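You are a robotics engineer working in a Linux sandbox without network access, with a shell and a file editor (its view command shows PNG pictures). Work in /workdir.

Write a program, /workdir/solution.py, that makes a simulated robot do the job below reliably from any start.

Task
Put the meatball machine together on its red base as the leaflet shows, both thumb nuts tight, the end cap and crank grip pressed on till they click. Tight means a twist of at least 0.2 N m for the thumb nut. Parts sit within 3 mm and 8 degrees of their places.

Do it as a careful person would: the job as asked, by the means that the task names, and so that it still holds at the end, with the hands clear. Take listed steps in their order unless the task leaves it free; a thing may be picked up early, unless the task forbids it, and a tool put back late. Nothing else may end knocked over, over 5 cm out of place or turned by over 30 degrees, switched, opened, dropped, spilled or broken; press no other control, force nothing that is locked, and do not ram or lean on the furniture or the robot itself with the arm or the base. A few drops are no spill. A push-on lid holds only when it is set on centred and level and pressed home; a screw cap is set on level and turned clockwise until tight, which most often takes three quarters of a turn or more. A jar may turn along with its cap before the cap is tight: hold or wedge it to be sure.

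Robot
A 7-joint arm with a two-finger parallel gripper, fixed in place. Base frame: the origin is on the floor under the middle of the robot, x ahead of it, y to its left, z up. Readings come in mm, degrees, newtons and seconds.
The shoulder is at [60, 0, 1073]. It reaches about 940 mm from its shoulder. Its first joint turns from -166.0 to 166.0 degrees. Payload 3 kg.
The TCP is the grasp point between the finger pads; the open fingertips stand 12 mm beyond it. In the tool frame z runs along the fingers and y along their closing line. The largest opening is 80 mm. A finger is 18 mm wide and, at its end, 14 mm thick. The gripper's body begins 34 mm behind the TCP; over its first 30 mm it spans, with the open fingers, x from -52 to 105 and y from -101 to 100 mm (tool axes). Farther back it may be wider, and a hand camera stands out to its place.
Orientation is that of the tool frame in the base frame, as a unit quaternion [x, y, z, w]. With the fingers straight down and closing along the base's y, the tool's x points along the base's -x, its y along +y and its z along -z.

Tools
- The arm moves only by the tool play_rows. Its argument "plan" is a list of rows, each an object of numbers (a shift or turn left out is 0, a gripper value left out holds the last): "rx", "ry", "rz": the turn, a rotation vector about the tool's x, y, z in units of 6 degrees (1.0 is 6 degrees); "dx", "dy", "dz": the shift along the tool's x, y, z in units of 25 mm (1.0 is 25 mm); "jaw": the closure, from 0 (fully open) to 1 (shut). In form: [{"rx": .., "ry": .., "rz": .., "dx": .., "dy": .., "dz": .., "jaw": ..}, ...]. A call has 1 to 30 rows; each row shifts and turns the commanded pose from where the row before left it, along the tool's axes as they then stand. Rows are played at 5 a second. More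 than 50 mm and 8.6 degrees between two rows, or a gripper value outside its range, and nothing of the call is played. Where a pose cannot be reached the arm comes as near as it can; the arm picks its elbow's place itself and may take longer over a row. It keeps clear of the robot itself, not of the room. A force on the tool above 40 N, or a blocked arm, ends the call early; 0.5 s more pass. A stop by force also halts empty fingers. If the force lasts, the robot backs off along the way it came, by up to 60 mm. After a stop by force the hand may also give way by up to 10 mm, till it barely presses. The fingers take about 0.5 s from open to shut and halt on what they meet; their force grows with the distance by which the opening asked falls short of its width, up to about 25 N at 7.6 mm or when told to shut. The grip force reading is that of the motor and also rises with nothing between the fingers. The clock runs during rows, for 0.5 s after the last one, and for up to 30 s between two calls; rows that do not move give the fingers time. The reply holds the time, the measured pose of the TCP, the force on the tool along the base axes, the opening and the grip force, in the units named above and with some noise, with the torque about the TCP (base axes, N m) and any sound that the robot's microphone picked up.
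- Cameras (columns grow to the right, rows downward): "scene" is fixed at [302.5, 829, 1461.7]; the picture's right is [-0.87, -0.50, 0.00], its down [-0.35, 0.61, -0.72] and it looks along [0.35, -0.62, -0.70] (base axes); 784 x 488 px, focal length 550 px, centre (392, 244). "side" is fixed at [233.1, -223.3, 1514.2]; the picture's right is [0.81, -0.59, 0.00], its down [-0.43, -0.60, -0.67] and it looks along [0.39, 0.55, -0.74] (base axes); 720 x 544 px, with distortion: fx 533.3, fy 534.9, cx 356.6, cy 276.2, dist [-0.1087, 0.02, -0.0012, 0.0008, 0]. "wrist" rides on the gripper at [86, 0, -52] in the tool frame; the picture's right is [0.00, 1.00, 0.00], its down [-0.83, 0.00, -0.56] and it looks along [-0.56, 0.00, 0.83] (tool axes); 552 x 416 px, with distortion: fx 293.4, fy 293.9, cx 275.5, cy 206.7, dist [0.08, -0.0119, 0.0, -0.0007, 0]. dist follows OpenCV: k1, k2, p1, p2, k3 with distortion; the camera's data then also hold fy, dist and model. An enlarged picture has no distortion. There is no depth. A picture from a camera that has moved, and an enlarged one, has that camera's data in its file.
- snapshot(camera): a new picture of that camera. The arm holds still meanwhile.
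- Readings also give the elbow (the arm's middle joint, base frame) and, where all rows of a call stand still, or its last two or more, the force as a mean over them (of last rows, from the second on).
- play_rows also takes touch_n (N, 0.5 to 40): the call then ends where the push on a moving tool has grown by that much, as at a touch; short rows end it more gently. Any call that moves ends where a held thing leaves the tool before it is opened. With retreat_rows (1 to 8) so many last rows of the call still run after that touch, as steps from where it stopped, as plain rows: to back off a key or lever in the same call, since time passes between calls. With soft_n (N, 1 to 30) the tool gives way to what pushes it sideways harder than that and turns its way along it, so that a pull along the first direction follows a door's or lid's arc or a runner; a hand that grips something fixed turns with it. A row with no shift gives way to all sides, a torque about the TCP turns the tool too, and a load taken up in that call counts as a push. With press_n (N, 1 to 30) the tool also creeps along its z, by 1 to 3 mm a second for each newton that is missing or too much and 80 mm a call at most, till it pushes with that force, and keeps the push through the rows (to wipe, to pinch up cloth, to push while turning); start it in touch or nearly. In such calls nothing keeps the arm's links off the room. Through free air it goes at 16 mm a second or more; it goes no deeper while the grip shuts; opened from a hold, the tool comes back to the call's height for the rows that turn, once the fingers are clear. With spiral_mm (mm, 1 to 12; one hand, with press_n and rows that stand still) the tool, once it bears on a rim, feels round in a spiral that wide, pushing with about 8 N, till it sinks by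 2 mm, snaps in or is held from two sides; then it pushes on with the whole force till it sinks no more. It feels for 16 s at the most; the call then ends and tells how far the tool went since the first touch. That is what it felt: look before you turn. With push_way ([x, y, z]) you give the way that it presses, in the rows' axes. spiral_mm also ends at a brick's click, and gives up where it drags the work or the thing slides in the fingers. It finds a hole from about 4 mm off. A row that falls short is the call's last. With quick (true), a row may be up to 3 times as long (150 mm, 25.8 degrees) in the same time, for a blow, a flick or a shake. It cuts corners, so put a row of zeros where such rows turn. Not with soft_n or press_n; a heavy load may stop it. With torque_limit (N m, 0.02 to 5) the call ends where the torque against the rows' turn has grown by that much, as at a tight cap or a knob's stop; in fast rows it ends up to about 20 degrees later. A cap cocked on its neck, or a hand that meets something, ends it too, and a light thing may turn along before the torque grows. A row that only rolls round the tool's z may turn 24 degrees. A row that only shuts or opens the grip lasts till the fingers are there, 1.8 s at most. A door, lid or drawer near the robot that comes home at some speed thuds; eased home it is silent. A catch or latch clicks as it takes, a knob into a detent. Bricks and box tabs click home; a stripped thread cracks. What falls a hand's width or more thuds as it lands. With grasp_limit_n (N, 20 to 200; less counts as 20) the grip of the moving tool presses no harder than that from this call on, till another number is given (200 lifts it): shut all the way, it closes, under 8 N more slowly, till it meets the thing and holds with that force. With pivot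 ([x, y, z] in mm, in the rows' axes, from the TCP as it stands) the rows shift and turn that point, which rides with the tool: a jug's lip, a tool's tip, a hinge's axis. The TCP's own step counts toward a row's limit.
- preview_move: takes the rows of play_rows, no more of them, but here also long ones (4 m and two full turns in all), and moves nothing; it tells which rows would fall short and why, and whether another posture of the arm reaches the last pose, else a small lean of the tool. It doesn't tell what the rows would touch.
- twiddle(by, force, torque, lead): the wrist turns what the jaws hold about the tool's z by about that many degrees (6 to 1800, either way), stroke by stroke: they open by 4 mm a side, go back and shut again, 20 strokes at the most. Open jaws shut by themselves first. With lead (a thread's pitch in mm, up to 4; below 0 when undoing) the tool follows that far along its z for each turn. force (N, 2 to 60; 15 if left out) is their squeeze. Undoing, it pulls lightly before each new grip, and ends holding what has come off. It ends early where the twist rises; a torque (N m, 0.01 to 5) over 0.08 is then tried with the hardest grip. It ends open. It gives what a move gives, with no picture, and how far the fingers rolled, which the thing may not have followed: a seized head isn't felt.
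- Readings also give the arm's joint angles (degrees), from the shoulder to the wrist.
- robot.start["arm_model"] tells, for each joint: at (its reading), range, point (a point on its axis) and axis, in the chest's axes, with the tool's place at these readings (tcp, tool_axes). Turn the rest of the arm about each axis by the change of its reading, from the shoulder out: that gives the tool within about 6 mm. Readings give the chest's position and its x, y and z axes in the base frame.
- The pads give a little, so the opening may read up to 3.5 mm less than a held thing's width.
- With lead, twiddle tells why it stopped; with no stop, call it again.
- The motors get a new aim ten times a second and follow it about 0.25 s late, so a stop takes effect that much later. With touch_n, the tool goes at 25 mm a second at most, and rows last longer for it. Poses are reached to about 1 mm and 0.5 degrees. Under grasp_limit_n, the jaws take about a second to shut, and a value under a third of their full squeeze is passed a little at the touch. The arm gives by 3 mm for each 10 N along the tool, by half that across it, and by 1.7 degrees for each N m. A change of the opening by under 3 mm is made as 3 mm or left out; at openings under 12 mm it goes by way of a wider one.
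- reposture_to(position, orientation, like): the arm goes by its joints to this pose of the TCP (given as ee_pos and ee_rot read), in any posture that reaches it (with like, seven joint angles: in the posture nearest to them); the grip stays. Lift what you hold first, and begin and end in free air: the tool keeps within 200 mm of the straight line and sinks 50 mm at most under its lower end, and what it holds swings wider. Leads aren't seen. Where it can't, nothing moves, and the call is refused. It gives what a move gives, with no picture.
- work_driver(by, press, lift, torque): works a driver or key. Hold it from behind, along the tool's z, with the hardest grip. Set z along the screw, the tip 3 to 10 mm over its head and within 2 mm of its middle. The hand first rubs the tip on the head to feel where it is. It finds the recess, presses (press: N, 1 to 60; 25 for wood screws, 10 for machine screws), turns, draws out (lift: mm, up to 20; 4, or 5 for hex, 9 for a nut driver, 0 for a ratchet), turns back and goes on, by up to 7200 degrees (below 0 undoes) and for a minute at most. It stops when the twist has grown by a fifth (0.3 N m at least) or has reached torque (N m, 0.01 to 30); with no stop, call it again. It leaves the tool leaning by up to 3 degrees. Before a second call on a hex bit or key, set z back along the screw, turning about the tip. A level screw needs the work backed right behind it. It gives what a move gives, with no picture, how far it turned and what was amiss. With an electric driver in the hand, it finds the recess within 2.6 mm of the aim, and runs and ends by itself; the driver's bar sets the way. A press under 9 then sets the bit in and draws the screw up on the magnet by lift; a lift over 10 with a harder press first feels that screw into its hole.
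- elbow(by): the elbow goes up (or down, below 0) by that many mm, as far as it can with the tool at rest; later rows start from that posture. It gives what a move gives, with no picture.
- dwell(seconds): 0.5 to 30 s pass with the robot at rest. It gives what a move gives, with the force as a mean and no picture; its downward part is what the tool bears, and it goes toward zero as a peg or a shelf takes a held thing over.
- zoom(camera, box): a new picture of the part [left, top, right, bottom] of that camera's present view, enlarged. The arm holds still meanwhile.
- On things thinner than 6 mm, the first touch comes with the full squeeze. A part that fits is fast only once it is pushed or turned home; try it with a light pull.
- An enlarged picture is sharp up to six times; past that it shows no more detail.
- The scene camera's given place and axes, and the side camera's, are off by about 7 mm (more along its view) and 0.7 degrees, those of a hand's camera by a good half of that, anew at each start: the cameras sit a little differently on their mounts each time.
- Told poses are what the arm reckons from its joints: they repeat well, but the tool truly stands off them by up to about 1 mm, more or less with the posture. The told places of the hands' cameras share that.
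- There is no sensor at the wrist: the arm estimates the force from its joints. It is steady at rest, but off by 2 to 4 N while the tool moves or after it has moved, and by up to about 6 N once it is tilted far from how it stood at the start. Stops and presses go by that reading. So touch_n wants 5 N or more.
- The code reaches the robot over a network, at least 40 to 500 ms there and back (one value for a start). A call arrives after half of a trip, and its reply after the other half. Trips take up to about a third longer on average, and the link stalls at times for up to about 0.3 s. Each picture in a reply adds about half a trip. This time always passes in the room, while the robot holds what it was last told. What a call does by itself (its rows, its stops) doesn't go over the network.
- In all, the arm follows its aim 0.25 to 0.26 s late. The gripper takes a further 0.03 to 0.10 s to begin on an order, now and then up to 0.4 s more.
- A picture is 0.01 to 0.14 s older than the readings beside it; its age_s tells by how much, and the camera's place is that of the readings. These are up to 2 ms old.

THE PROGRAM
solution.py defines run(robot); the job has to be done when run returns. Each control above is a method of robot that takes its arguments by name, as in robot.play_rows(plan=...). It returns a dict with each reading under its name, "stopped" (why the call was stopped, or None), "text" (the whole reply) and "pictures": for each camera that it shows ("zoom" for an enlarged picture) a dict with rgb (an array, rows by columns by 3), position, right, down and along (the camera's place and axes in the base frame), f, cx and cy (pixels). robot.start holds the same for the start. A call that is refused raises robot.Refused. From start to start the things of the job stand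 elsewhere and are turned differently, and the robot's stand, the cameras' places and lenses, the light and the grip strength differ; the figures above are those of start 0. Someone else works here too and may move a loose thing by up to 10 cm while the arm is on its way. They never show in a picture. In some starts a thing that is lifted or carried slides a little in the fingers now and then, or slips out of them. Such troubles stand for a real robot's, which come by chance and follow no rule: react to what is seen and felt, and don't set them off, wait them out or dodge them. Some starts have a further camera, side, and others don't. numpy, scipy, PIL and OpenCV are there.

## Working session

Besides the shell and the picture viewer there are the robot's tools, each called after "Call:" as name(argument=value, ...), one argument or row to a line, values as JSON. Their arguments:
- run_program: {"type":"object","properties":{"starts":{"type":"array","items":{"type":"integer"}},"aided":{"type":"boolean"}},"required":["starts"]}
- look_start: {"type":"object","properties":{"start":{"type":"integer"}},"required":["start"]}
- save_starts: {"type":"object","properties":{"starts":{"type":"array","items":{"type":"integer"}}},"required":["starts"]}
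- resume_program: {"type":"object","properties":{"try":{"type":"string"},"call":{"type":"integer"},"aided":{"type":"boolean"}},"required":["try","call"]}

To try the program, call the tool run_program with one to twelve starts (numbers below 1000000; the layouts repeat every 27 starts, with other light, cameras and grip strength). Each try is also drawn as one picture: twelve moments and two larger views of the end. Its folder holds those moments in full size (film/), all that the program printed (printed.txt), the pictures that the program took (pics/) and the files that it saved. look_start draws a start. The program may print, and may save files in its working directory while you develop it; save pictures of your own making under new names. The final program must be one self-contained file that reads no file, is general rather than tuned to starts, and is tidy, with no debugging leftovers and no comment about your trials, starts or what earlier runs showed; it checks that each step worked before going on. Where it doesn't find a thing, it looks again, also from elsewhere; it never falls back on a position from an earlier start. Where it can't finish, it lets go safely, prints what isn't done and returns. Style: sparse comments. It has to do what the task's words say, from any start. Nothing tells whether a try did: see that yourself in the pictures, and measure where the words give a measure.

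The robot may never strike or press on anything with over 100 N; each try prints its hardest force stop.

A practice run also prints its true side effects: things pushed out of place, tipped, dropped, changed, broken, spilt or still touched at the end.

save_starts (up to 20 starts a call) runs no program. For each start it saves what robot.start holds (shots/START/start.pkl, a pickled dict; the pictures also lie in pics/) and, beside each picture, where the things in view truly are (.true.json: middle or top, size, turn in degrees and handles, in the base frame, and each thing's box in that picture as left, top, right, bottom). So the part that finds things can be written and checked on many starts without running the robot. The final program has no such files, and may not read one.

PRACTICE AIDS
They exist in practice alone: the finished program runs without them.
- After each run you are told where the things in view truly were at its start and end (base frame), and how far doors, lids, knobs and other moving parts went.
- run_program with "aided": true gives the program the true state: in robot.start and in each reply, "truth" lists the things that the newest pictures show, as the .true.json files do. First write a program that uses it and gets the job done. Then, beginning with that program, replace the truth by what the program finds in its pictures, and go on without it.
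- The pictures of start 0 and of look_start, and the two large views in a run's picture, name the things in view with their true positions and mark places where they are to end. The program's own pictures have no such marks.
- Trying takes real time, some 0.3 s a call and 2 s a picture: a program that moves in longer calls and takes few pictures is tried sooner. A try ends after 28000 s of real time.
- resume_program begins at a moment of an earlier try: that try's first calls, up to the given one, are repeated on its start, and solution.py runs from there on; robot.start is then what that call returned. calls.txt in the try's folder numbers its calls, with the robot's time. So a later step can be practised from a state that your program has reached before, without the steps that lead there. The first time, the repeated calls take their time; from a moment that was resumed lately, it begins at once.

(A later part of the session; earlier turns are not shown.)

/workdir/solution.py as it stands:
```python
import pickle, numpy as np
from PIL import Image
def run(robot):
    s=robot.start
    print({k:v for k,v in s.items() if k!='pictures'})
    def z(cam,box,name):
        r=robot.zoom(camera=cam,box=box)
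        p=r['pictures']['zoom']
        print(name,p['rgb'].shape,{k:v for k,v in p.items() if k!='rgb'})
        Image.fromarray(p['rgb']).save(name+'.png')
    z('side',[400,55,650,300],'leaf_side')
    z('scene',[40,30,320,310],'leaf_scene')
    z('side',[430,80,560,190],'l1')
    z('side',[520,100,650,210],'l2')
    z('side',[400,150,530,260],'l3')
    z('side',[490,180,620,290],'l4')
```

View /workdir/runs/001_start0/film.png

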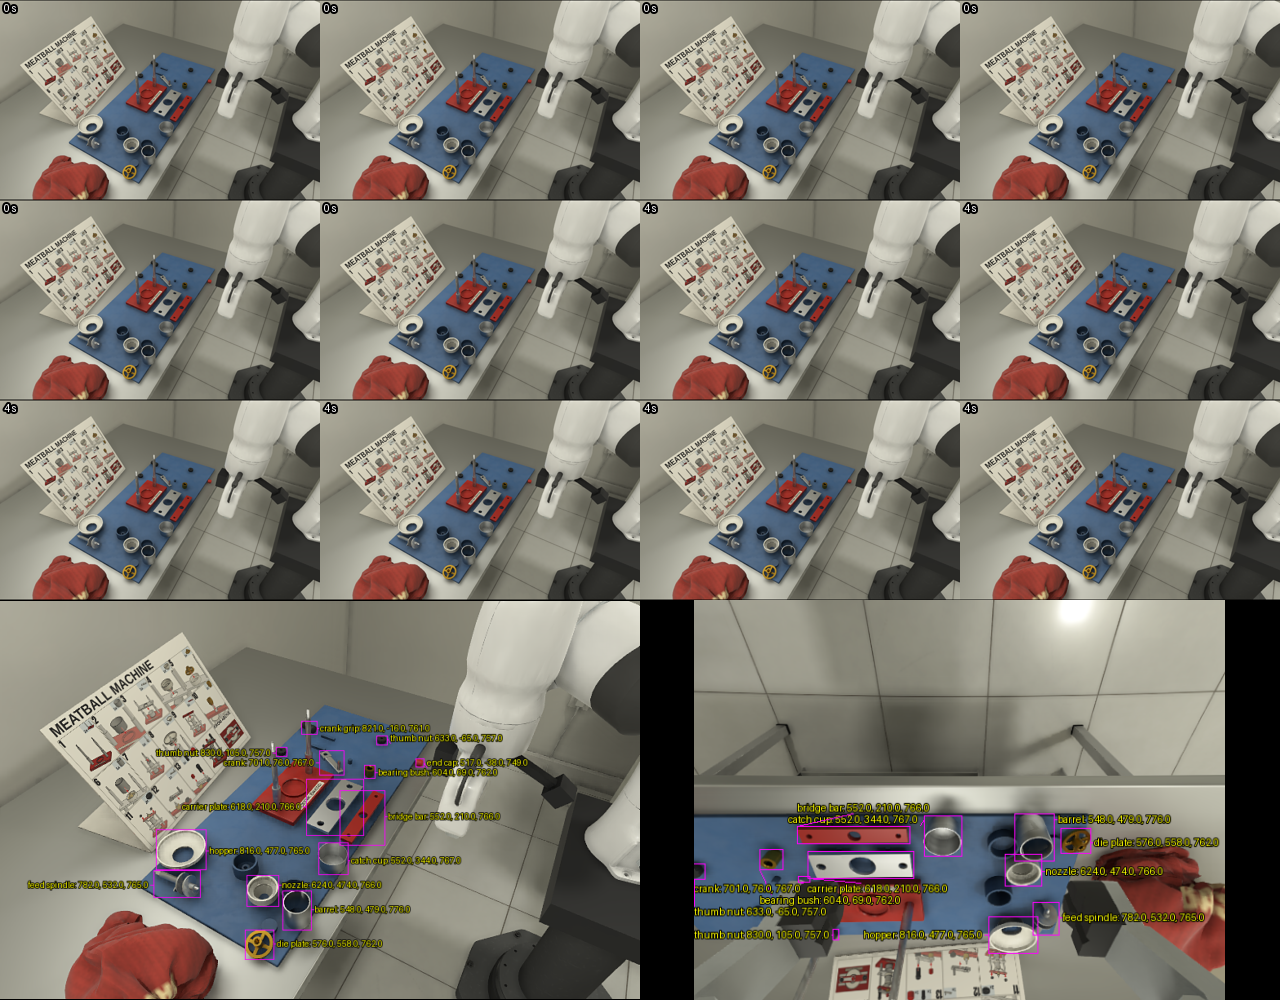

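View /workdir/runs/001_start0/leaf_side.png

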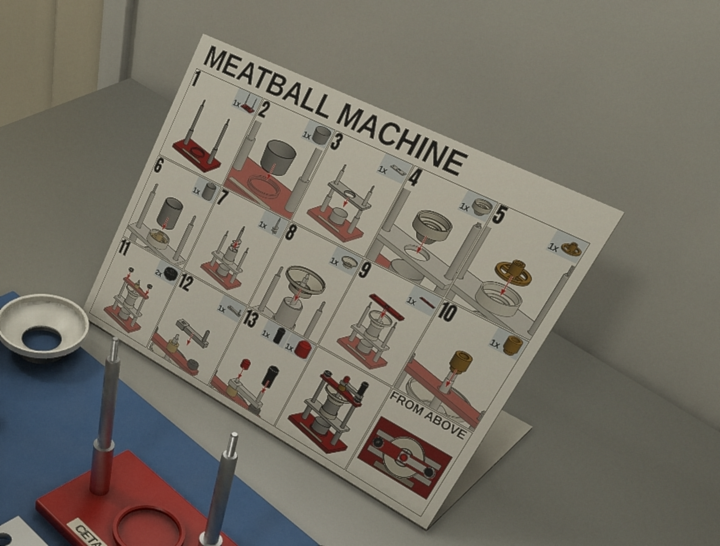

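View /workdir/runs/001_start0/l1.png

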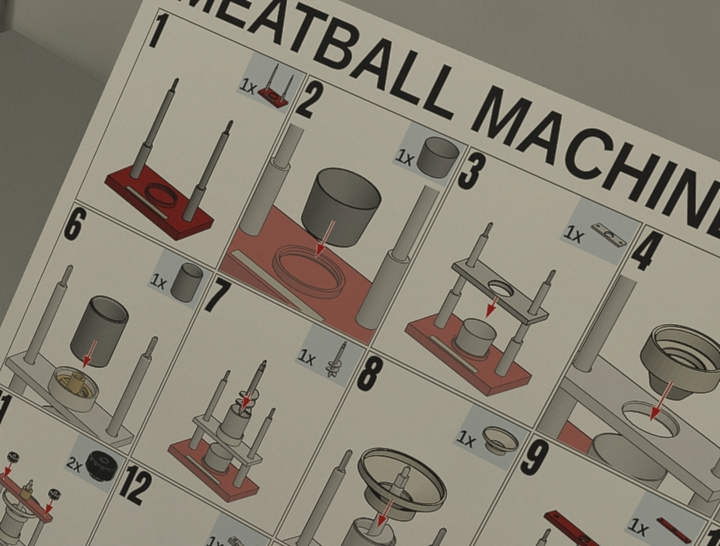

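View /workdir/runs/001_start0/l2.png

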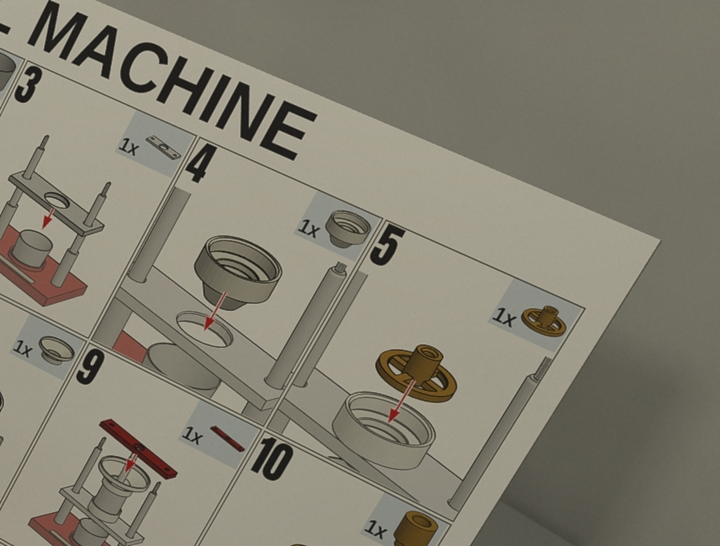

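View /workdir/runs/001_start0/l3.png

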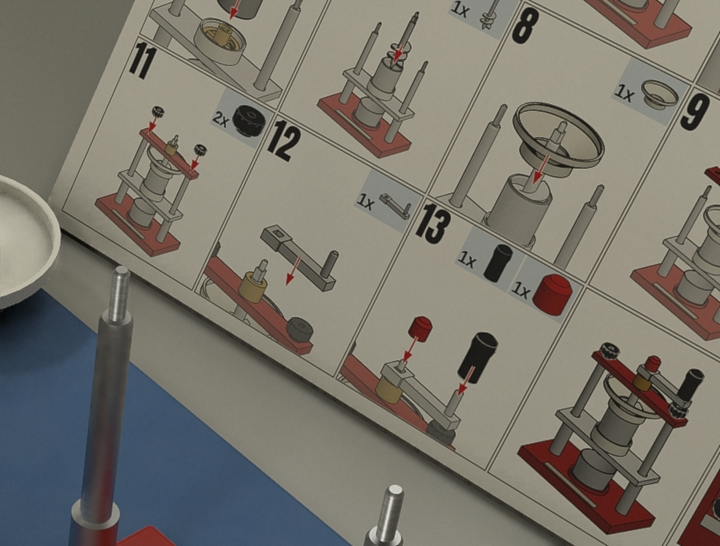

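View /workdir/runs/001_start0/l4.png

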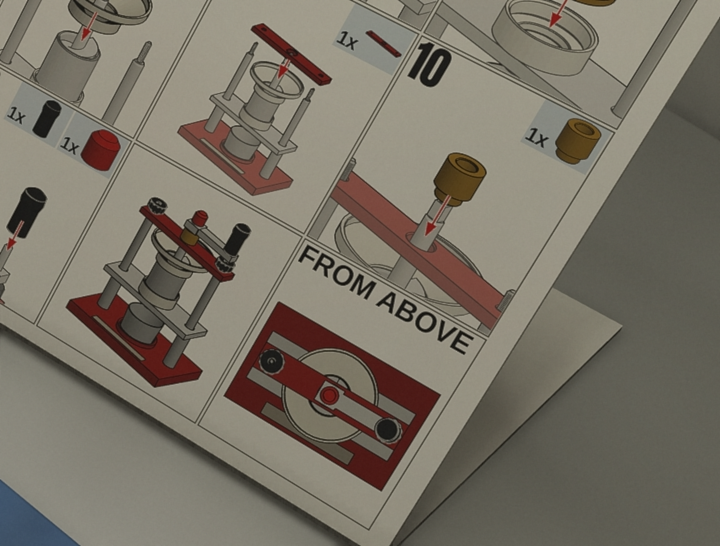

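```bash
cd /workdir; cat > t1.py <<'E'
import json,glob,pickle
for s in range(14):
    T={}
    for c in ['scene','side','wrist']:
        try:
            for t in json.load(open(f'shots/{s}/pics/000_{c}.true.json'))['things']:
                T[(t['name'],tuple(t['centre']))]=t
        except FileNotFoundError: print('no',c)
    st=pickle.load(open(f'shots/{s}/start.pkl','rb'))
    print('---',s,st['ee_pos'],st['chest position'],list(st['pictures']), [ (st['pictures'][c]['position'].tolist(), st['pictures'][c]['rgb'].shape, st['pictures'][c]['f']) for c in st['pictures']])
    for k,t in sorted(T.items()):
        print('  ',t['name'].ljust(14),t['centre'],t['size'],t['yaw'],t['tilt'],t['foot_top_z'], {k:v for k,v in t.items() if k not in ('name','centre','size','yaw','tilt','foot_top_z','box')})
E
python3 t1.py | cut -c1-260 | head -120
```

```text
--- 0 [344.6, 367.6, 1040.6] [0.0, -0.0, 1072.9] ['scene', 'wrist', 'side'] [([302.5, 829.0, 1461.7], (488, 784, 3), 549.5), ([258.5, 368.2, 1092.3], (416, 552, 3), 293.4), ([233.1, -223.3, 1514.2], (544, 720, 3), 533.3)]
   barrel         [548.0, 479.0, 776.0] [48.0, 48.0, 52.0] -151.0 0 [750.0, 802.0] {}
   bearing bush   [604.0, 69.0, 762.0] [24.0, 24.0, 24.0] -144.0 0 [750.0, 774.0] {}
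   bridge bar     [552.0, 210.0, 766.0] [160.0, 28.0, 8.0] -90.0 0 [762.0, 770.0] {}
   carrier plate  [618.0, 210.0, 766.0] [160.0, 54.0, 8.0] -90.0 0 [762.0, 770.0] {}
   catch cup      [552.0, 344.0, 767.0] [56.0, 56.0, 34.0] 41.0 0 [750.0, 784.0] {}
   crank          [701.0, 76.0, 767.0] [85.0, 22.0, 34.0] 149.0 0 [749.0, 784.0] {}
   crank grip     [821.0, -16.0, 761.0] [23.0, 23.0, 42.0] 63.0 86 [744.0, 777.0] {}
   die plate      [576.0, 558.0, 762.0] [48.0, 48.0, 18.0] -82.0 13 [747.0, 777.0] {}
   end cap        [517.0, -38.0, 749.0] [18.0, 18.0, 16.0] 95.0 86 [737.0, 761.0] {}
   feed spindle   [782.0, 532.0, 765.0] [39.0, 39.0, 120.0] -119.0 102 [728.0, 803.0] {}
   hopper         [816.0, 477.0, 765.0] [94.0, 94.0, 31.0] 170.0 0 [750.0, 781.0] {}
   nozzle         [624.0, 474.0, 766.0] [56.0, 56.0, 32.0] 174.0 0 [750.0, 782.0] {}
   thumb nut      [633.0, -65.0, 757.0] [26.0, 26.0, 14.0] 70.0 0 [750.0, 764.0] {}
   thumb nut      [830.0, 105.0, 757.0] [26.0, 26.0, 14.0] -118.0 0 [750.0, 764.0] {}
--- 1 [99.6, 518.4, 1052.7] [-0.1, -0.1, 1073.1] ['scene', 'wrist', 'side'] [([489.0, -42.1, 1486.0], (488, 784, 3), 544.1), ([13.7, 518.8, 1104.4], (416, 552, 3), 293.4), ([-392.4, 802.3, 1471.9], (544, 720, 3), 608.9)]
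   barrel         [191.0, 700.0, 776.0] [48.0, 48.0, 52.0] -45.0 0 [750.0, 802.0] {}
   bearing bush   [566.0, 483.0, 762.0] [24.0, 24.0, 24.0] -176.0 0 [750.0, 774.0] {}
   blue work board [304.0, 601.0, 760.0] [720.0, 320.0, 40.0] -45.0 0 [740.0, 780.0] {}
   bridge bar     [206.0, 503.0, 766.0] [160.0, 28.0, 8.0] -45.0 0 [762.0, 770.0] {}
   carrier plate  [253.0, 550.0, 766.0] [160.0, 54.0, 8.0] -45.0 0 [762.0, 770.0] {}
   catch cup      [82.0, 577.0, 763.0] [56.0, 56.0, 34.0] 40.0 18 [738.0, 789.0] {}
   crank          [308.0, 433.0, 767.0] [85.0, 22.0, 34.0] -129.0 0 [749.0, 784.0] {}
   crank grip     [371.0, 263.0, 751.0] [23.0, 23.0, 42.0] 95.0 86 [734.0, 767.0] {}
   die plate      [13.0, 651.0, 756.0] [48.0, 48.0, 18.0] 121.0 19 [738.0, 774.0] {}
   end cap        [438.0, 311.0, 758.0] [18.0, 18.0, 16.0] -45.0 0 [750.0, 766.0] {}
   feed spindle   [325.0, 859.0, 757.0] [39.0, 39.0, 120.0] 5.0 93 [729.0, 786.0] {}
   hopper         [244.0, 781.0, 765.0] [94.0, 94.0, 31.0] -45.0 0 [750.0, 781.0] {}
   machine base   [329.0, 626.0, 844.0] [180.0, 110.0, 189.0] -45.0 0 [750.0, 939.0] {}
   nozzle         [78.0, 832.0, 766.0] [56.0, 56.0, 32.0] -154.0 0 [750.0, 782.0] {}
   thumb nut      [405.0, 397.0, 757.0] [26.0, 26.0, 14.0] -33.0 0 [750.0, 764.0] {}
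   thumb nut      [492.0, 387.0, 757.0] [26.0, 26.0, 14.0] -10.0 0 [750.0, 764.0] {}
--- 2 [250.9, 450.6, 1004.5] [0.1, -0.1, 1073.1] ['scene', 'wrist', 'side'] [([289.3, -120.4, 1615.6], (488, 784, 3), 600.3), ([164.1, 449.4, 1056.1], (416, 552, 3), 293.4), ([869.7, 178.1, 1549.0], (544, 720, 3), 544.2)]
   barrel         [185.0, 687.0, 776.0] [48.0, 48.0, 52.0] -111.0 0 [750.0, 802.0] {}
   bearing bush   [455.0, 286.0, 762.0] [24.0, 24.0, 24.0] -12.0 0 [750.0, 774.0] {}
   blue work board [375.0, 460.0, 760.0] [720.0, 320.0, 40.0] -45.0 0 [740.0, 780.0] {}
   bridge bar     [277.0, 362.0, 766.0] [160.0, 28.0, 8.0] -45.0 0 [762.0, 770.0] {}
   carrier plate  [324.0, 409.0, 766.0] [160.0, 54.0, 8.0] -45.0 0 [762.0, 770.0] {}
   catch cup      [173.0, 459.0, 767.0] [56.0, 56.0, 34.0] -148.0 0 [750.0, 784.0] {}
   crank          [585.0, 447.0, 767.0] [85.0, 22.0, 34.0] -63.0 0 [749.0, 784.0] {}
   crank grip     [491.0, 352.0, 761.0] [23.0, 23.0, 42.0] 31.0 86 [744.0, 777.0] {}
   die plate      [83.0, 630.0, 763.0] [48.0, 48.0, 18.0] 38.0 11 [748.0, 779.0] {}
   end cap        [509.0, 170.0, 758.0] [18.0, 18.0, 16.0] -45.0 0 [750.0, 766.0] {}
   feed spindle   [112.0, 600.0, 768.0] [39.0, 39.0, 120.0] 68.0 90 [742.0, 794.0] {}
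   hopper         [308.0, 636.0, 765.0] [94.0, 94.0, 31.0] -132.0 0 [750.0, 781.0] {}
   machine base   [400.0, 484.0, 844.0] [180.0, 110.0, 189.0] -45.0 0 [750.0, 939.0] {}
   nozzle         [39.0, 541.0, 756.0] [56.0, 56.0, 32.0] 49.0 0 [740.0, 772.0] {}
   thumb nut      [383.0, 299.0, 757.0] [26.0, 26.0, 14.0] -41.0 0 [750.0, 764.0] {}
   thumb nut      [539.0, 322.0, 757.0] [26.0, 26.0, 14.0] -3.0 0 [750.0, 764.0] {}
--- 3 [418.3, 245.2, 1045.6] [0.2, 0.1, 1073.0] ['scene', 'wrist', 'side'] [([-324.3, 680.1, 1525.4], (488, 784, 3), 565.2), ([331.6, 244.2, 1097.6], (416, 552, 3), 293.4), ([-852.7, 812.1, 2053.9], (544, 720, 3), 666.1)]
   barrel         [254.0, 678.0, 776.0] [48.0, 48.0, 52.0] 0.0 0 [750.0, 802.0] {}
   bearing bush   [520.0, 539.0, 762.0] [24.0, 24.0, 24.0] -71.0 0 [750.0, 774.0] {}
   blue work board [339.0, 566.0, 760.0] [720.0, 320.0, 40.0] -45.0 0 [740.0, 780.0] {}
   bridge bar     [242.0, 468.0, 766.0] [160.0, 28.0, 8.0] -45.0 0 [762.0, 770.0] {}
   carrier plate  [289.0, 515.0, 766.0] [160.0, 54.0, 8.0] -45.0 0 [762.0, 770.0] {}
   catch cup      [147.0, 670.0, 767.0] [56.0, 56.0, 34.0] -51.0 0 [750.0, 784.0] {}
   crank          [466.0, 652.0, 767.0] [85.0, 22.0, 34.0] 149.0 0 [749.0, 784.0] {}
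   crank grip     [576.0, 501.0, 761.0] [23.0, 23.0, 42.0] 130.0 86 [744.0, 777.0] {}
   die plate      [42.0, 707.0, 767.0] [48.0, 48.0, 18.0] -45.0 0 [758.0, 776.0] {}
   end cap        [474.0, 276.0, 758.0] [18.0, 18.0, 16.0] -45.0 0 [750.0, 766.0] {}
   feed spindle   [153.0, 850.0, 765.0] [39.0, 39.0, 120.0] -70.0 102 [728.0, 803.0] {}
   hopper         [237.0, 825.0, 765.0] [94.0, 94.0, 31.0] -45.0 0 [750.0, 781.0] {}
   machine base   [364.0, 590.0, 844.0] [180.0, 110.0, 189.0] -45.0 0 [750.0, 939.0] {}
   nozzle         [49.0, 607.0, 760.0] [56.0, 56.0, 32.0] 70.0 26 [730.0, 790.0] {}
   thumb nut      [515.0, 433.0, 757.0] [26.0, 26.0, 14.0] -133.0 0 [750.0, 764.0] {}
   thumb nut      [532.0, 381.0, 757.0] [26.0, 26.0, 14.0] -8.0 0 [750.0, 764.0] {}
--- 4 [219.1, 404.6, 1031.0] [-0.0, 0.0, 1073.0] ['scene', 'wrist', 'side'] [([349.8, -272.7, 1566.7], (488, 784, 3), 597.9), ([132.2, 403.6, 1082.6], (416, 552, 3), 293.4), ([135.5, 715.0, 1566.6], (544, 720, 3), 534.5)]
   barrel         [504.0, 400.0, 771.0] [48.0, 48.0, 52.0] -176.0 13 [739.0, 802.0] {}
   bearing bush   [742.0, 1.0, 762.0] [24.0, 24.0, 24.0] -32.0 0 [750.0, 774.0] {}
   bridge bar     [552.0, 260.0, 766.0] [160.0, 28.0, 8.0] -90.0 0 [762.0, 770.0] {}
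   carrier plate  [618.0, 260.0, 766.0] [160.0, 54.0, 8.0] -90.0 0 [762.0, 770.0] {}
   catch cup      [829.0, 334.0, 767.0] [56.0, 56.0, 34.0] 165.0 0 [750.0, 784.0] {}
   crank          [755.0, 66.0, 775.0] [85.0, 22.0, 34.0] 38.0 2 [757.0, 792.0] {}
   crank grip     [620.0, 52.0, 761.0] [23.0, 23.0, 42.0] 54.0 87 [744.0, 778.0] {}
   die plate      [512.0, 602.0, 755.0] [48.0, 48.0, 18.0] 81.0 15 [739.0, 770.0] {}
   end cap        [659.0, -33.0, 758.0] [18.0, 18.0, 16.0] 69.0 0 [750.0, 766.0] {}
   feed spindle   [564.0, 579.0, 771.0] [39.0, 39.0, 120.0] 49.0 110 [727.0, 815.0] {}
   hopper         [775.0, 430.0, 765.0] [94.0, 94.0, 31.0] -90.0 0 [750.0, 781.0] {}
   nozzle         [566.0, 531.0, 767.0] [56.0, 56.0, 32.0] 83.0 4 [748.0, 785.0] {}
   thumb nut      [538.0, 85.0, 757.0] [26.0, 26.0, 14.0] -93.0 0 [750.0, 764.0] {}
   thumb nut      [555.0, 39.0, 757.0] [26.0, 26.0, 14.0] -76.0 0 [750.0, 764.0] {}
--- 5 [409.8, 245.6, 1009.6] [-0.0, 0.0, 1072.9] ['scene', 'wrist', 'side'] [([256.6, 844.9, 1543.8], (488, 784, 3), 580.8), ([323.8, 246.3, 1061.5], (416, 552, 3), 293.4), ([131.8, 1196.5, 2209.6], (544, 720, 3), 666.1)]
   barrel         [354.0, 509.0, 766.0] [48.0, 48.0, 52.0] -37.0 0 [740.0, 792.0] {}
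   bearing bush   [691.0, 82.0, 762.0] [24.0, 24.0, 24.0] -157.0 0 [750.0, 774.0] {}
   blue work board [540.0, 260.0, 760.0] [720.0, 320.0, 40.0] -90.0 0 [740.0, 780.0] {}
   bridge bar     [402.0, 260.0, 766.0] [160.0, 28.0, 8.0] -90.0 0 [762.0, 770.0] {}
   carrier plate  [468.0, 260.0, 766.0] [160.0, 54.0, 8.0] -90.0 0 [762.0, 770.0] {}
   catch cup      [358.0, 389.0, 762.0] [56.0, 56.0, 34.0] 106.0 14 [737.0, 787.0] {}
   crank          [390.0, 109.0, 767.0] [85.0, 22.0, 34.0] 141.0 1 [749.0, 784.0] {}
   crank grip     [564.0, 16.0, 761.0] [23.0, 23.0, 42.0] 66.0 87 [744.0, 778.0] {}
   die plate      [650.0, 438.0, 759.0] [48.0, 48.0, 18.0] 82.0 0 [750.0, 768.0] {}
   end cap        [430.0, -40.0, 758.0] [18.0, 18.0, 16.0] -90.0 0 [750.0, 766.0] {}
   feed spindle   [563.0, 420.0, 765.0] [39.0, 39.0, 120.0] 143.0 101 [728.0, 801.0] {}
   hopper         [538.0, 586.0, 765.0] [94.0, 94.0, 31.0] -174.0 0 [750.0, 781.0] {}
   machine base   [575.0, 260.0, 844.0] [180.0, 110.0, 189.0] -90.0 0 [750.0, 939.0] {}
   nozzle         [430.0, 490.0, 768.0] [56.0, 56.0, 32.0] -90.0 0 [752.0, 784.0] {}
   thumb nut      [552.0, 78.0, 757.0] [26.0, 26.0, 14.0] 101.0 0 [750.0, 764.0] {}
   thumb nut      [638.0, 17.0, 757.0] [26.0, 26.0, 14.0] 123.0 0 [750.0, 764.0] {}
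--- 6 [-77.3, 479.2, 1044.1] [-0.0, -0.1, 1073.1] ['scene', 'wrist', 'side'] [([784.6, -474.1, 1592.2], (488, 784, 3), 670.4), ([-164.1, 478.0, 1095.6], (416, 552, 3), 293.4), ([442.9, -941.3, 1804.7], (544, 720, 3), 666.1)]
   barrel         [233.0, 564.0, 776.0] [48.0, 48.0, 52.0] -170.0 0 [750.0, 802.0] {}
   bearing bush   [506.0, 546.0, 762.0] [24.0, 24.0, 24.0] -8.0 0 [750.0, 774.0] {}
   bridge bar     [277.0, 362.0, 766.0] [160.0, 28.0, 8.0] -45.0 0 [762.0, 770.0] {}
   carrier plate  [324.0, 409.0, 766.0] [160.0, 54.0, 8.0] -45.0 0 [762.0, 770.0] {}
   catch cup      [159.0, 457.0, 767.0] [56.0, 56.0, 34.0] -39.0 0 [750.0, 784.0] {}
   crank          [573.0, 439.0, 767.0] [85.0, 22.0, 34.0] 105.0 0 [749.0, 784.0] {}
   crank grip     [516.0, 292.0, 761.0] [23.0, 23.0, 42.0] -5.0 86 [744.0, 777.0] {}
   die plate      [55.0, 537.0, 756.0] [48.0, 48.0, 18.0] -44.0 18 [740.0, 772.0] {}
   end cap        [573.0, 238.0, 758.0] [18.0, 18.0, 16.0] 172.0 0 [750.0, 766.0] {}
   feed spindle   [216.0, 815.0, 762.0] [39.0, 39.0, 120.0] -148.0 109 [719.0, 805.0] {}
   hopper         [315.0, 640.0, 765.0] [94.0, 94.0, 31.0] -45.0 0 [750.0, 781.0] {}
   nozzle         [119.0, 679.0, 766.0] [56.0, 56.0, 32.0] -71.0 0 [750.0, 782.0] {}Traceback (most recent call last):
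  File "/workdir/t1.py", line 12, in <module>
    print('  ',t['name'].ljust(14),t['centre'],t['size'],t['yaw'],t['tilt'],t['foot_top_z'], {k:v for k,v in t.items() if k not in ('name','centre','size','yaw','tilt','foot_top_z','box')})
                                               ~^^^^^^^^
KeyError: 'size'
```

```bash
cd /workdir; cat > t2.py <<'E'
import pickle,numpy as np
from PIL import Image
ims=[pickle.load(open(f'shots/{s}/start.pkl','rb'))['pictures']['scene']['rgb'] for s in range(14)]
for k,(a,b) in enumerate([(1,7),(7,13)]):
    W=Image.new('RGB',(784*2,488*3))
    for i,im in enumerate(ims[a:b]): W.paste(Image.fromarray(im),((i%2)*784,(i//2)*488))
    W.save(f'/tmp/m{k}.png')
E
python3 t2.py
```

```text
(no output)
```

View /tmp/m0.png

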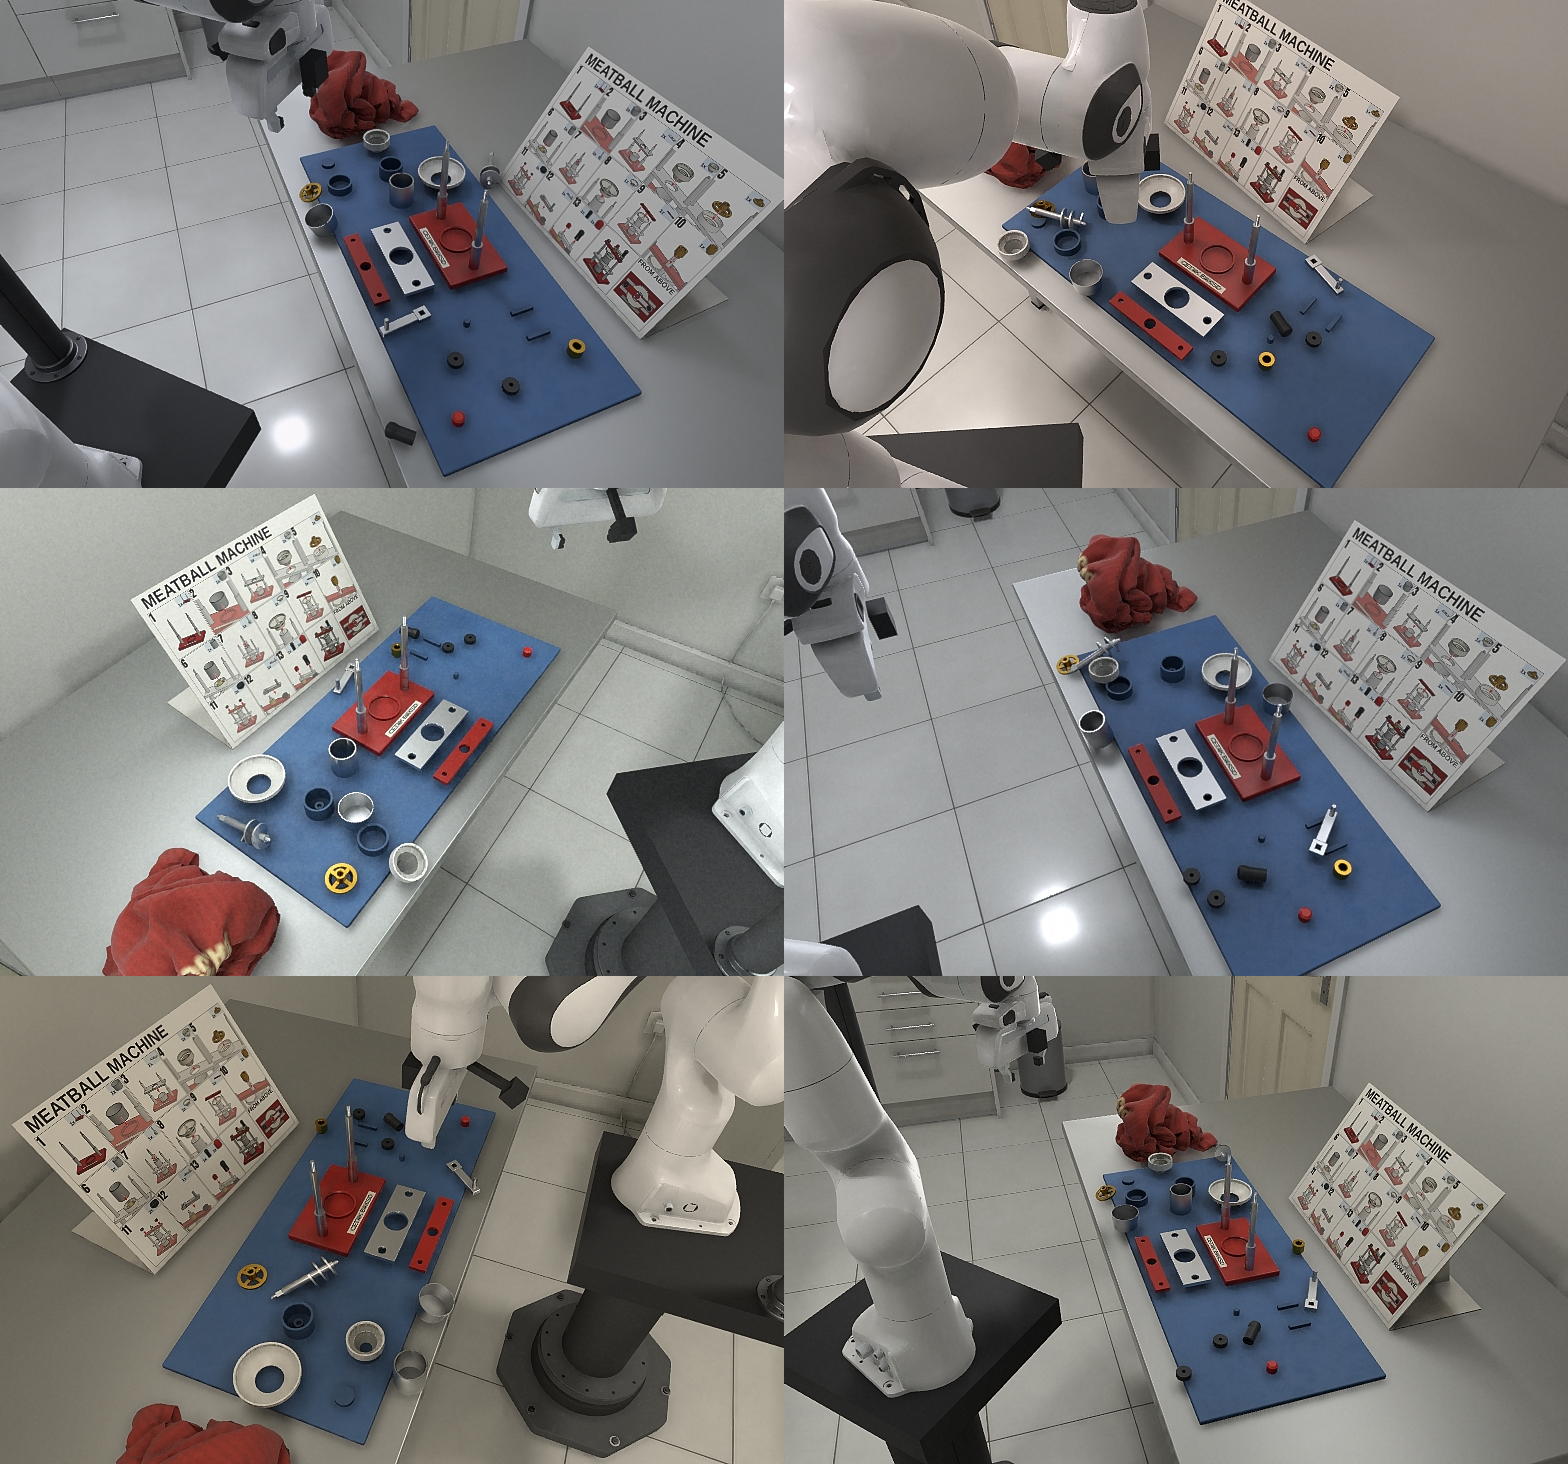

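View /tmp/m1.png

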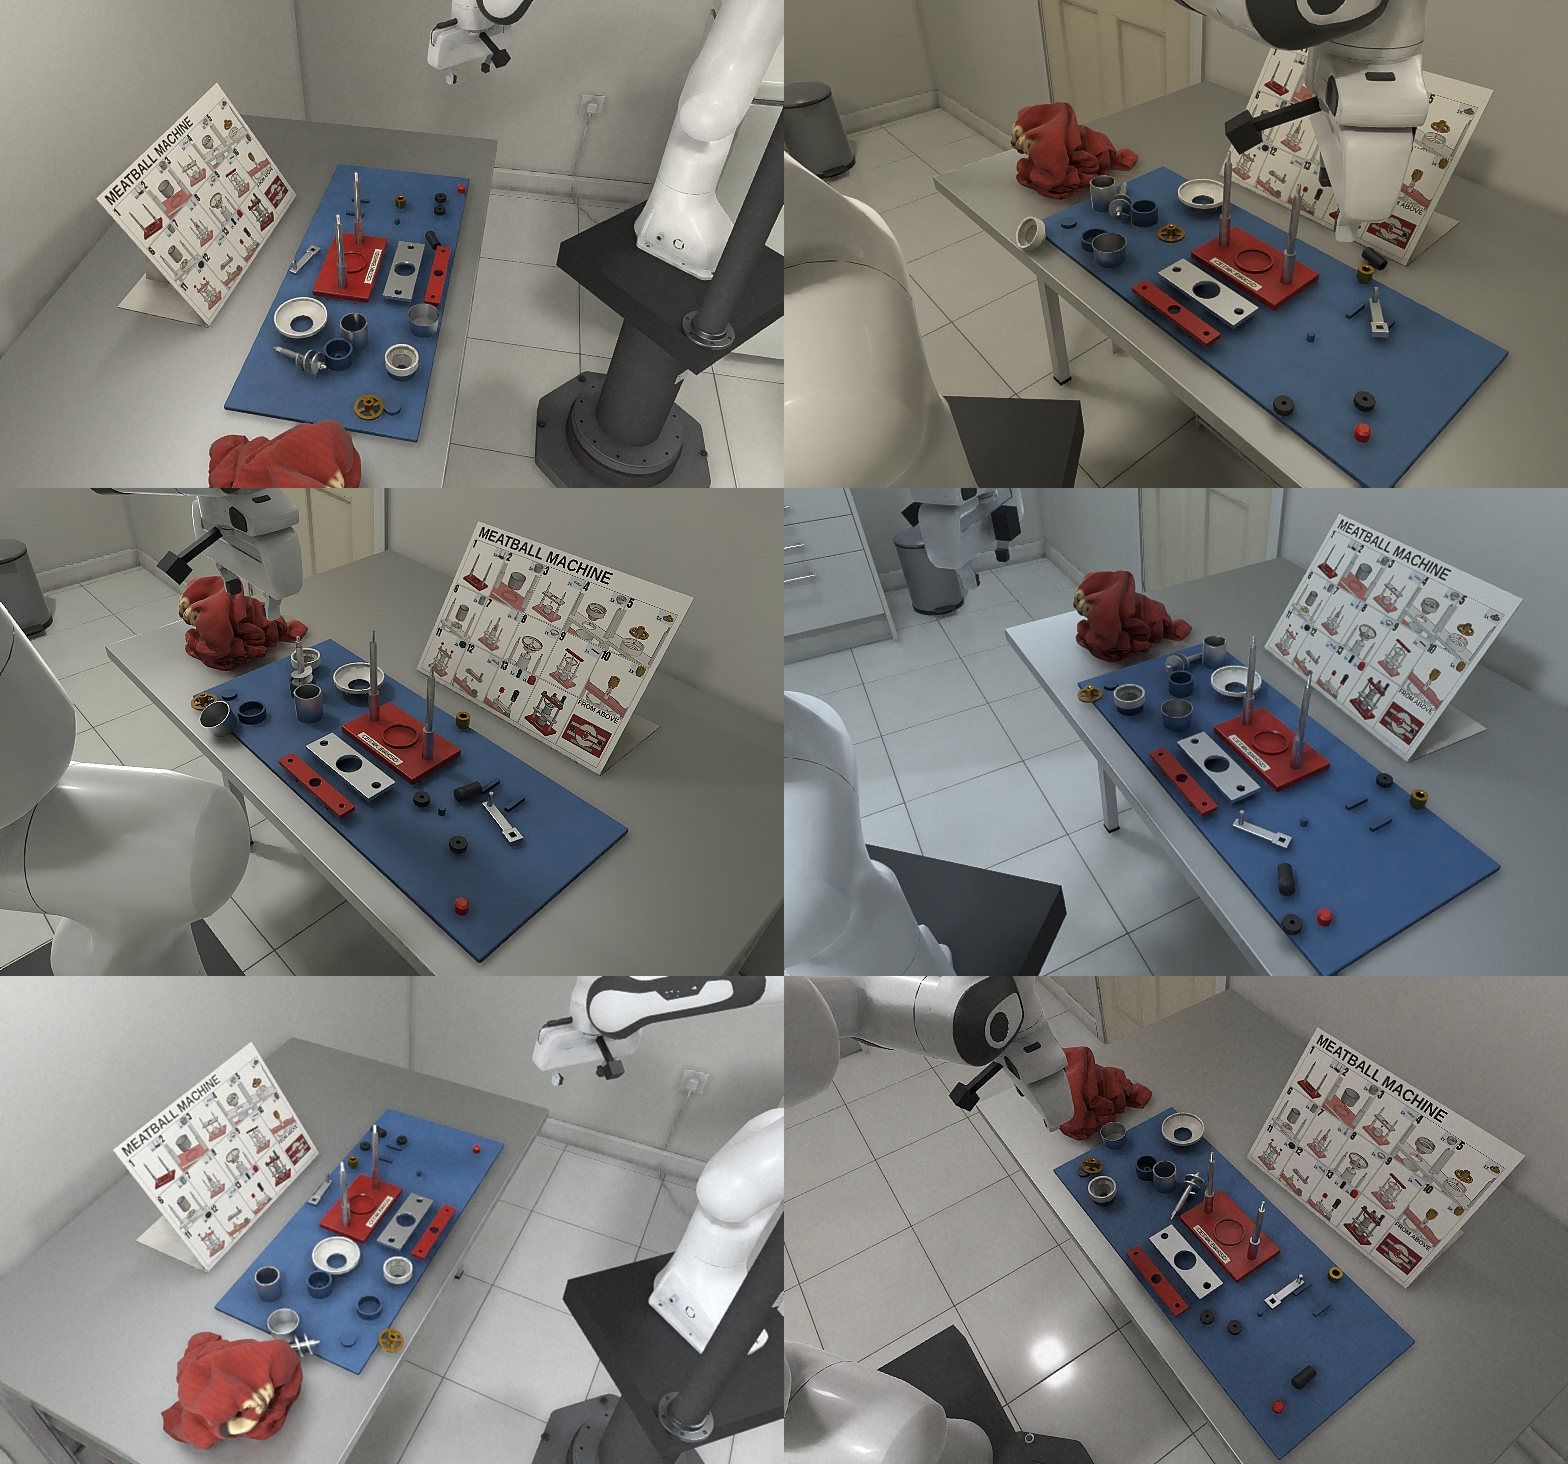

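```bash
cd /workdir; cat > t1.py <<'E'
import json,glob,pickle,sys
for s in range(6,14):
    T={}
    for c in ['scene','side','wrist']:
        try:
            for t in json.load(open(f'shots/{s}/pics/000_{c}.true.json'))['things']:
                T[(t['name'],tuple(t.get('centre',[])))]=t
        except FileNotFoundError: print('no',c)
    st=pickle.load(open(f'shots/{s}/start.pkl','rb'))
    print('---',s,st['ee_pos'],list(st['pictures']), [ (st['pictures'][c]['position'].tolist(), st['pictures'][c]['f']) for c in st['pictures']])
    for k,t in sorted(T.items()):
        if 'size' not in t: print(t); continue
        print('  ',t['name'].ljust(14),[int(v) for v in t['centre']],t['yaw'],t['tilt'])
E
python3 t1.py | cut -c1-200
```

```text
--- 6 [-77.3, 479.2, 1044.1] ['scene', 'wrist', 'side'] [([784.6, -474.1, 1592.2], 670.4), ([-164.1, 478.0, 1095.6], 293.4), ([442.9, -941.3, 1804.7], 666.1)]
   barrel         [233, 564, 776] -170.0 0
   bearing bush   [506, 546, 762] -8.0 0
   bridge bar     [277, 362, 766] -45.0 0
   carrier plate  [324, 409, 766] -45.0 0
   catch cup      [159, 457, 767] -39.0 0
   crank          [573, 439, 767] 105.0 0
   crank grip     [516, 292, 761] -5.0 86
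   die plate      [55, 537, 756] -44.0 18
   end cap        [573, 238, 758] 172.0 0
   feed spindle   [216, 815, 762] -148.0 109
   hopper         [315, 640, 765] -45.0 0
   nozzle         [119, 679, 766] -71.0 0
{'name': 'red t-shirt', 'centre': [29.0, 809.0, 784.0], 'corners': [[-70.0, 801.0, 801.0], [42.0, 695.0, 743.0], [179.0, 868.0, 747.0], [40.0, 940.0, 742.0]], 'top_z': 884.0, 'own_corners': [[101.0, 7
   thumb nut      [454, 157, 757] -17.0 0
   thumb nut      [476, 248, 757] 63.0 0
--- 7 [472.5, 236.7, 1007.9] ['scene', 'wrist', 'side'] [([-556.9, 1104.6, 1659.0], 670.4), ([386.1, 237.4, 1059.8], 293.4), ([-676.6, 740.4, 2252.3], 666.1)]
   barrel         [161, 721, 776] 41.0 0
   bearing bush   [444, 431, 762] -98.0 0
   bridge bar     [206, 503, 766] -45.0 0
   carrier plate  [253, 550, 766] -45.0 0
   catch cup      [122, 600, 767] -136.0 0
   crank          [399, 694, 767] 118.0 0
   crank grip     [301, 447, 761] 80.0 87
   die plate      [28, 774, 759] 82.0 0
   end cap        [414, 284, 758] 92.0 0
   feed spindle   [173, 823, 765] 118.0 101
   hopper         [244, 781, 765] -45.0 0
   nozzle         [64, 686, 768] -45.0 0
   thumb nut      [375, 374, 757] 67.0 0
   thumb nut      [412, 345, 757] -33.0 0
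--- 8 [438.8, 207.6, 1058.8] ['scene', 'wrist', 'side'] [([303.6, -281.2, 1361.7], 603.8), ([352.5, 208.3, 1110.5], 293.4), ([-341.9, 702.6, 1361.5], 536.2)]
   barrel         [133, 667, 776] -130.0 0
   bearing bush   [572, 463, 762] 15.0 0
   blue work board [375, 460, 760] -45.0 0
   bridge bar     [277, 362, 766] -45.0 0
   carrier plate  [324, 409, 766] -45.0 0
   catch cup      [165, 503, 767] -132.0 0
   crank          [569, 371, 772] 82.0 9
   crank grip     [602, 522, 751] -158.0 86
   die plate      [262, 576, 759] -91.0 0
   end cap        [509, 170, 758] -45.0 0
   feed spindle   [166, 666, 768] 1.0 90
   hopper         [317, 674, 765] 53.0 0
   machine base   [400, 484, 844] -45.0 0
   nozzle         [27, 553, 760] 18.0 48
   thumb nut      [419, 204, 757] 80.0 0
   thumb nut      [520, 215, 757] 79.0 0
--- 9 [386.3, 296.5, 1050.4] ['scene', 'wrist', 'side'] [([35.5, -374.5, 1417.8], 625.2), ([300.6, 295.7, 1101.9], 293.4), ([45.5, 843.5, 1417.7], 577.1)]
   barrel         [508, 375, 776] -124.0 0
   bearing bush   [690, 175, 762] -89.0 0
   blue work board [540, 210, 760] -90.0 0
   bridge bar     [402, 210, 766] -90.0 0
   carrier plate  [468, 210, 766] -90.0 0
   catch cup      [372, 449, 765] 2.0 23
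   crank          [565, -21, 767] 72.0 0
   crank grip     [568, 50, 761] -10.0 87
   die plate      [385, 532, 759] 169.0 0
   end cap        [415, -86, 758] 24.0 0
   feed spindle   [540, 440, 810] -90.0 0
   hopper         [625, 380, 765] -90.0 0
   machine base   [575, 210, 844] -90.0 0
   nozzle         [591, 502, 766] -85.0 0
   thumb nut      [484, -13, 757] 135.0 0
   thumb nut      [507, 85, 757] 52.0 0
--- 10 [-18.8, 484.6, 1065.9] ['scene', 'wrist', 'side'] [([441.3, -247.4, 1424.6], 609.1), ([-104.9, 485.7, 1117.3], 293.4), ([-309.6, 896.0, 1424.5], 568.3)]
   barrel         [255, 803, 776] 152.0 0
   bearing bush   [634, 479, 762] 19.0 0
   bridge bar     [277, 433, 766] -45.0 0
   carrier plate  [324, 479, 766] -45.0 0
   catch cup      [230, 590, 767] -26.0 0
   crank          [413, 362, 767] 165.0 0
   crank grip     [456, 284, 761] 20.0 86
   die plate      [49, 634, 759] -69.0 0
   end cap        [509, 240, 758] -45.0 0
   feed spindle   [203, 776, 765] -54.0 102
   hopper         [315, 711, 765] -45.0 0
   nozzle         [134, 615, 768] -45.0 0
   thumb nut      [470, 218, 757] 157.0 0
   thumb nut      [585, 516, 757] 81.0 0
--- 11 [387.6, 135.5, 1064.2] ['scene', 'wrist', 'side'] [([-545.1, 799.3, 1775.3], 670.4), ([302.1, 135.1, 1115.8], 293.4), ([621.0, -87.8, 1539.4], 539.9)]
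   barrel         [303, 787, 776] -138.0 0
   bearing bush   [616, 535, 762] -109.0 0
   bridge bar     [348, 433, 766] -45.0 0
   carrier plate  [395, 479, 766] -45.0 0
   catch cup      [204, 778, 767] 167.0 0
   crank          [548, 629, 767] -41.0 0
   crank grip     [713, 444, 761] 105.0 86
   die plate      [127, 595, 754] -8.0 14
   end cap        [580, 240, 758] -45.0 0
   feed spindle   [156, 783, 767] -11.0 92
   hopper         [336, 646, 765] 126.0 0
   nozzle         [264, 540, 766] -58.0 0
   thumb nut      [665, 400, 757] 122.0 0
   thumb nut      [670, 491, 757] -96.0 0
--- 12 [448.0, 279.7, 1064.1] ['scene', 'wrist', 'side'] [([278.8, -322.7, 1616.7], 521.1), ([360.2, 279.0, 1115.2], 293.4), ([-32.1, -752.0, 2152.2], 666.1)]
   barrel         [650, 239, 776] -133.0 0
   bearing bush   [772, -128, 762] 24.0 0
   blue work board [640, 60, 760] -90.0 0
   bridge bar     [502, 60, 766] -90.0 0
   carrier plate  [568, 60, 766] -90.0 0
   catch cup      [631, 406, 767] 2.0 0
   crank          [679, -97, 767] 0.0 0
   crank grip     [594, -230, 761] -85.0 87
   die plate      [552, 370, 765] 98.0 16
   end cap        [530, -240, 758] -90.0 0
   feed spindle   [661, 183, 765] -41.0 102
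   hopper         [761, 325, 765] -72.0 0
   machine base   [675, 60, 844] -90.0 0
   nozzle         [530, 290, 768] -90.0 0
   thumb nut      [533, -51, 757] -80.0 0
   thumb nut      [560, -95, 757] 83.0 0
--- 13 [448.0, 103.3, 1066.9] ['scene', 'wrist', 'side'] [([-154.6, 755.0, 1549.4], 527.8), ([362.2, 104.0, 1118.5], 293.4), ([-740.7, 654.5, 2099.1], 666.1)]
   barrel         [194, 735, 776] -13.0 0
   bearing bush   [472, 574, 762] 62.0 0
   bridge bar     [242, 397, 766] -45.0 0
   carrier plate  [288, 444, 766] -45.0 0
   catch cup      [156, 523, 767] -45.0 0
   crank          [536, 331, 767] -107.0 0
   crank grip     [539, 540, 757] 107.0 67
   die plate      [315, 729, 759] 3.0 0
   end cap        [479, 225, 758] -111.0 0
   feed spindle   [185, 467, 772] -73.0 84
   hopper         [227, 606, 765] -33.0 0
   nozzle         [99, 580, 768] -45.0 0
   thumb nut      [391, 368, 757] -68.0 0
   thumb nut      [452, 400, 757] -35.0 0
```

```bash
mkdir -p /workdir/dev; cd /workdir; cat > dev/xlib.py <<'E'
import time, pickle, math
import numpy as np
from scipy.spatial.transform import Rotation as Rot
np.set_printoptions(precision=2, suppress=True, linewidth=160)
def pose(R,p):
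    T=np.eye(4); T[:3,:3]=R; T[:3,3]=p; return T
def rot(ax,deg):
    ax=np.asarray(ax,float); return Rot.from_rotvec(ax/np.linalg.norm(ax)*np.radians(deg)).as_matrix()
DOWN=np.diag([-1.,1,-1])
def tool(p,yaw=0,tilt=0,roll=0):
    return pose(rot([0,0,1],yaw)@DOWN@rot([0,1,0],tilt)@rot([1,0,0],roll),p)
CAMP=np.array([86,0,-52.]); CAMA=np.array([-0.5635,0,0.8261])
def view(target,dist,yaw=0,tilt=0):
    T=tool([0,0,0],yaw,tilt); R=T[:3,:3]
    T[:3,3]=np.asarray(target,float)-R@CAMA*dist-R@CAMP
    return T
class X:
    def __init__(s,robot):
        s.r=robot; s.last=robot.start; s.cmd=s.T(); s.log=[]
    def T(s):
        return pose(Rot.from_quat(s.last['ee_rot']).as_matrix(),s.last['ee_pos'])
    def rows(s,A,B,mm=45,deg=8):
        rv=Rot.from_matrix(A[:3,:3].T@B[:3,:3]).as_rotvec(); d=B[:3,3]-A[:3,3]
        n=max(1,math.ceil(max(np.linalg.norm(d)/mm,np.degrees(np.linalg.norm(rv))/deg)))
        out=[]
        for i in range(n):
            R=A[:3,:3]@Rot.from_rotvec(rv*i/n).as_matrix()
            v=R.T@d/n/25; w=np.degrees(rv)/n/6
            out.append(dict(zip(('dx','dy','dz','rx','ry','rz'),map(float,[*v,*w]))))
        return out
    def call(s,name,**k):
        t=time.time(); r=getattr(s.r,name)(**k)
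        if 'ee_pos' in r: s.last=r
        s.dt=time.time()-t
        return r
    def go(s,B,mm=45,deg=8,jaw=None,base=None,v=True,**k):
        rows=s.rows(s.T() if base is None else base,B,mm,deg)
        if jaw is not None: rows[0]['jaw']=jaw
        for i in range(0,len(rows),30):
            r=s.call('play_rows',plan=rows[i:i+30],**k)
        E=np.linalg.inv(B)@s.T()
        if v: print('go',B[:3,3],'err',s.T()[:3,3]-B[:3,3],np.degrees(Rot.from_matrix(E[:3,:3]).as_rotvec()),'F',r['ft_force'],'w',r['width'],'stop',r['stopped'],'t',r['t'],'real %.1f'%s.dt,list(r.get('pictures',{})),r['joint angles'])
        return r
    def shot(s,name,cam='wrist',box=None):
        r=s.call('snapshot',camera=cam) if box is None else s.call('zoom',camera=cam,box=[int(b) for b in box])
        p=dict(r['pictures'][cam if box is None else 'zoom']); p['T']=s.T(); p['truth']=r.get('truth'); p['name']=name; p['cam']=cam; p['q']=s.last['joint angles']; p['width']=s.last['width']
        pickle.dump(p,open(name+'.pkl','wb'))
        return p
E
cat > /tmp/e1.py <<'E'
def run(robot):
    x=X(robot)
    r=x.go(view([575,210,800],330,0,0)); print(r['text']); print(r.keys())
    p=x.shot('a0'); print(x.dt, {k:v for k,v in p.items() if k not in('rgb','truth')})
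    x.shot('a0z',box=[138,104,414,312]); print(x.dt)
    x.go(view([575,210,800],330,0,34)); x.shot('a1'); x.shot('a1z',box=[138,104,414,312])
    x.go(view([575,210,800],330,90,0)); x.shot('a2'); x.shot('a2z',box=[138,104,414,312])
    x.go(view([575,210,800],330,0,0))
    x.go(view([575,210,800],330,-90,0)); x.shot('a3'); x.shot('a3z',box=[138,104,414,312])
    x.go(view([575,210,840],330,0,-35)); x.shot('a4'); x.shot('a4z',box=[138,104,414,312])
    x.shot('s0','scene',[100,0,450,250])
    x.go(view([500,440,780],350,0,34)); x.shot('b0');x.shot('b0z',box=[138,104,414,312])
    x.go(view([500,440,780],300,0,0)); x.shot('b1');x.shot('b1z',box=[138,104,414,312])
    x.go(view([500,0,780],350,0,34)); x.shot('c0');x.shot('c0z',box=[138,104,414,312])
    x.go(view([500,0,780],300,0,0)); x.shot('c1');x.shot('c1z',box=[138,104,414,312])
E
cat dev/xlib.py /tmp/e1.py > solution.py
```

```text
(no output)
```

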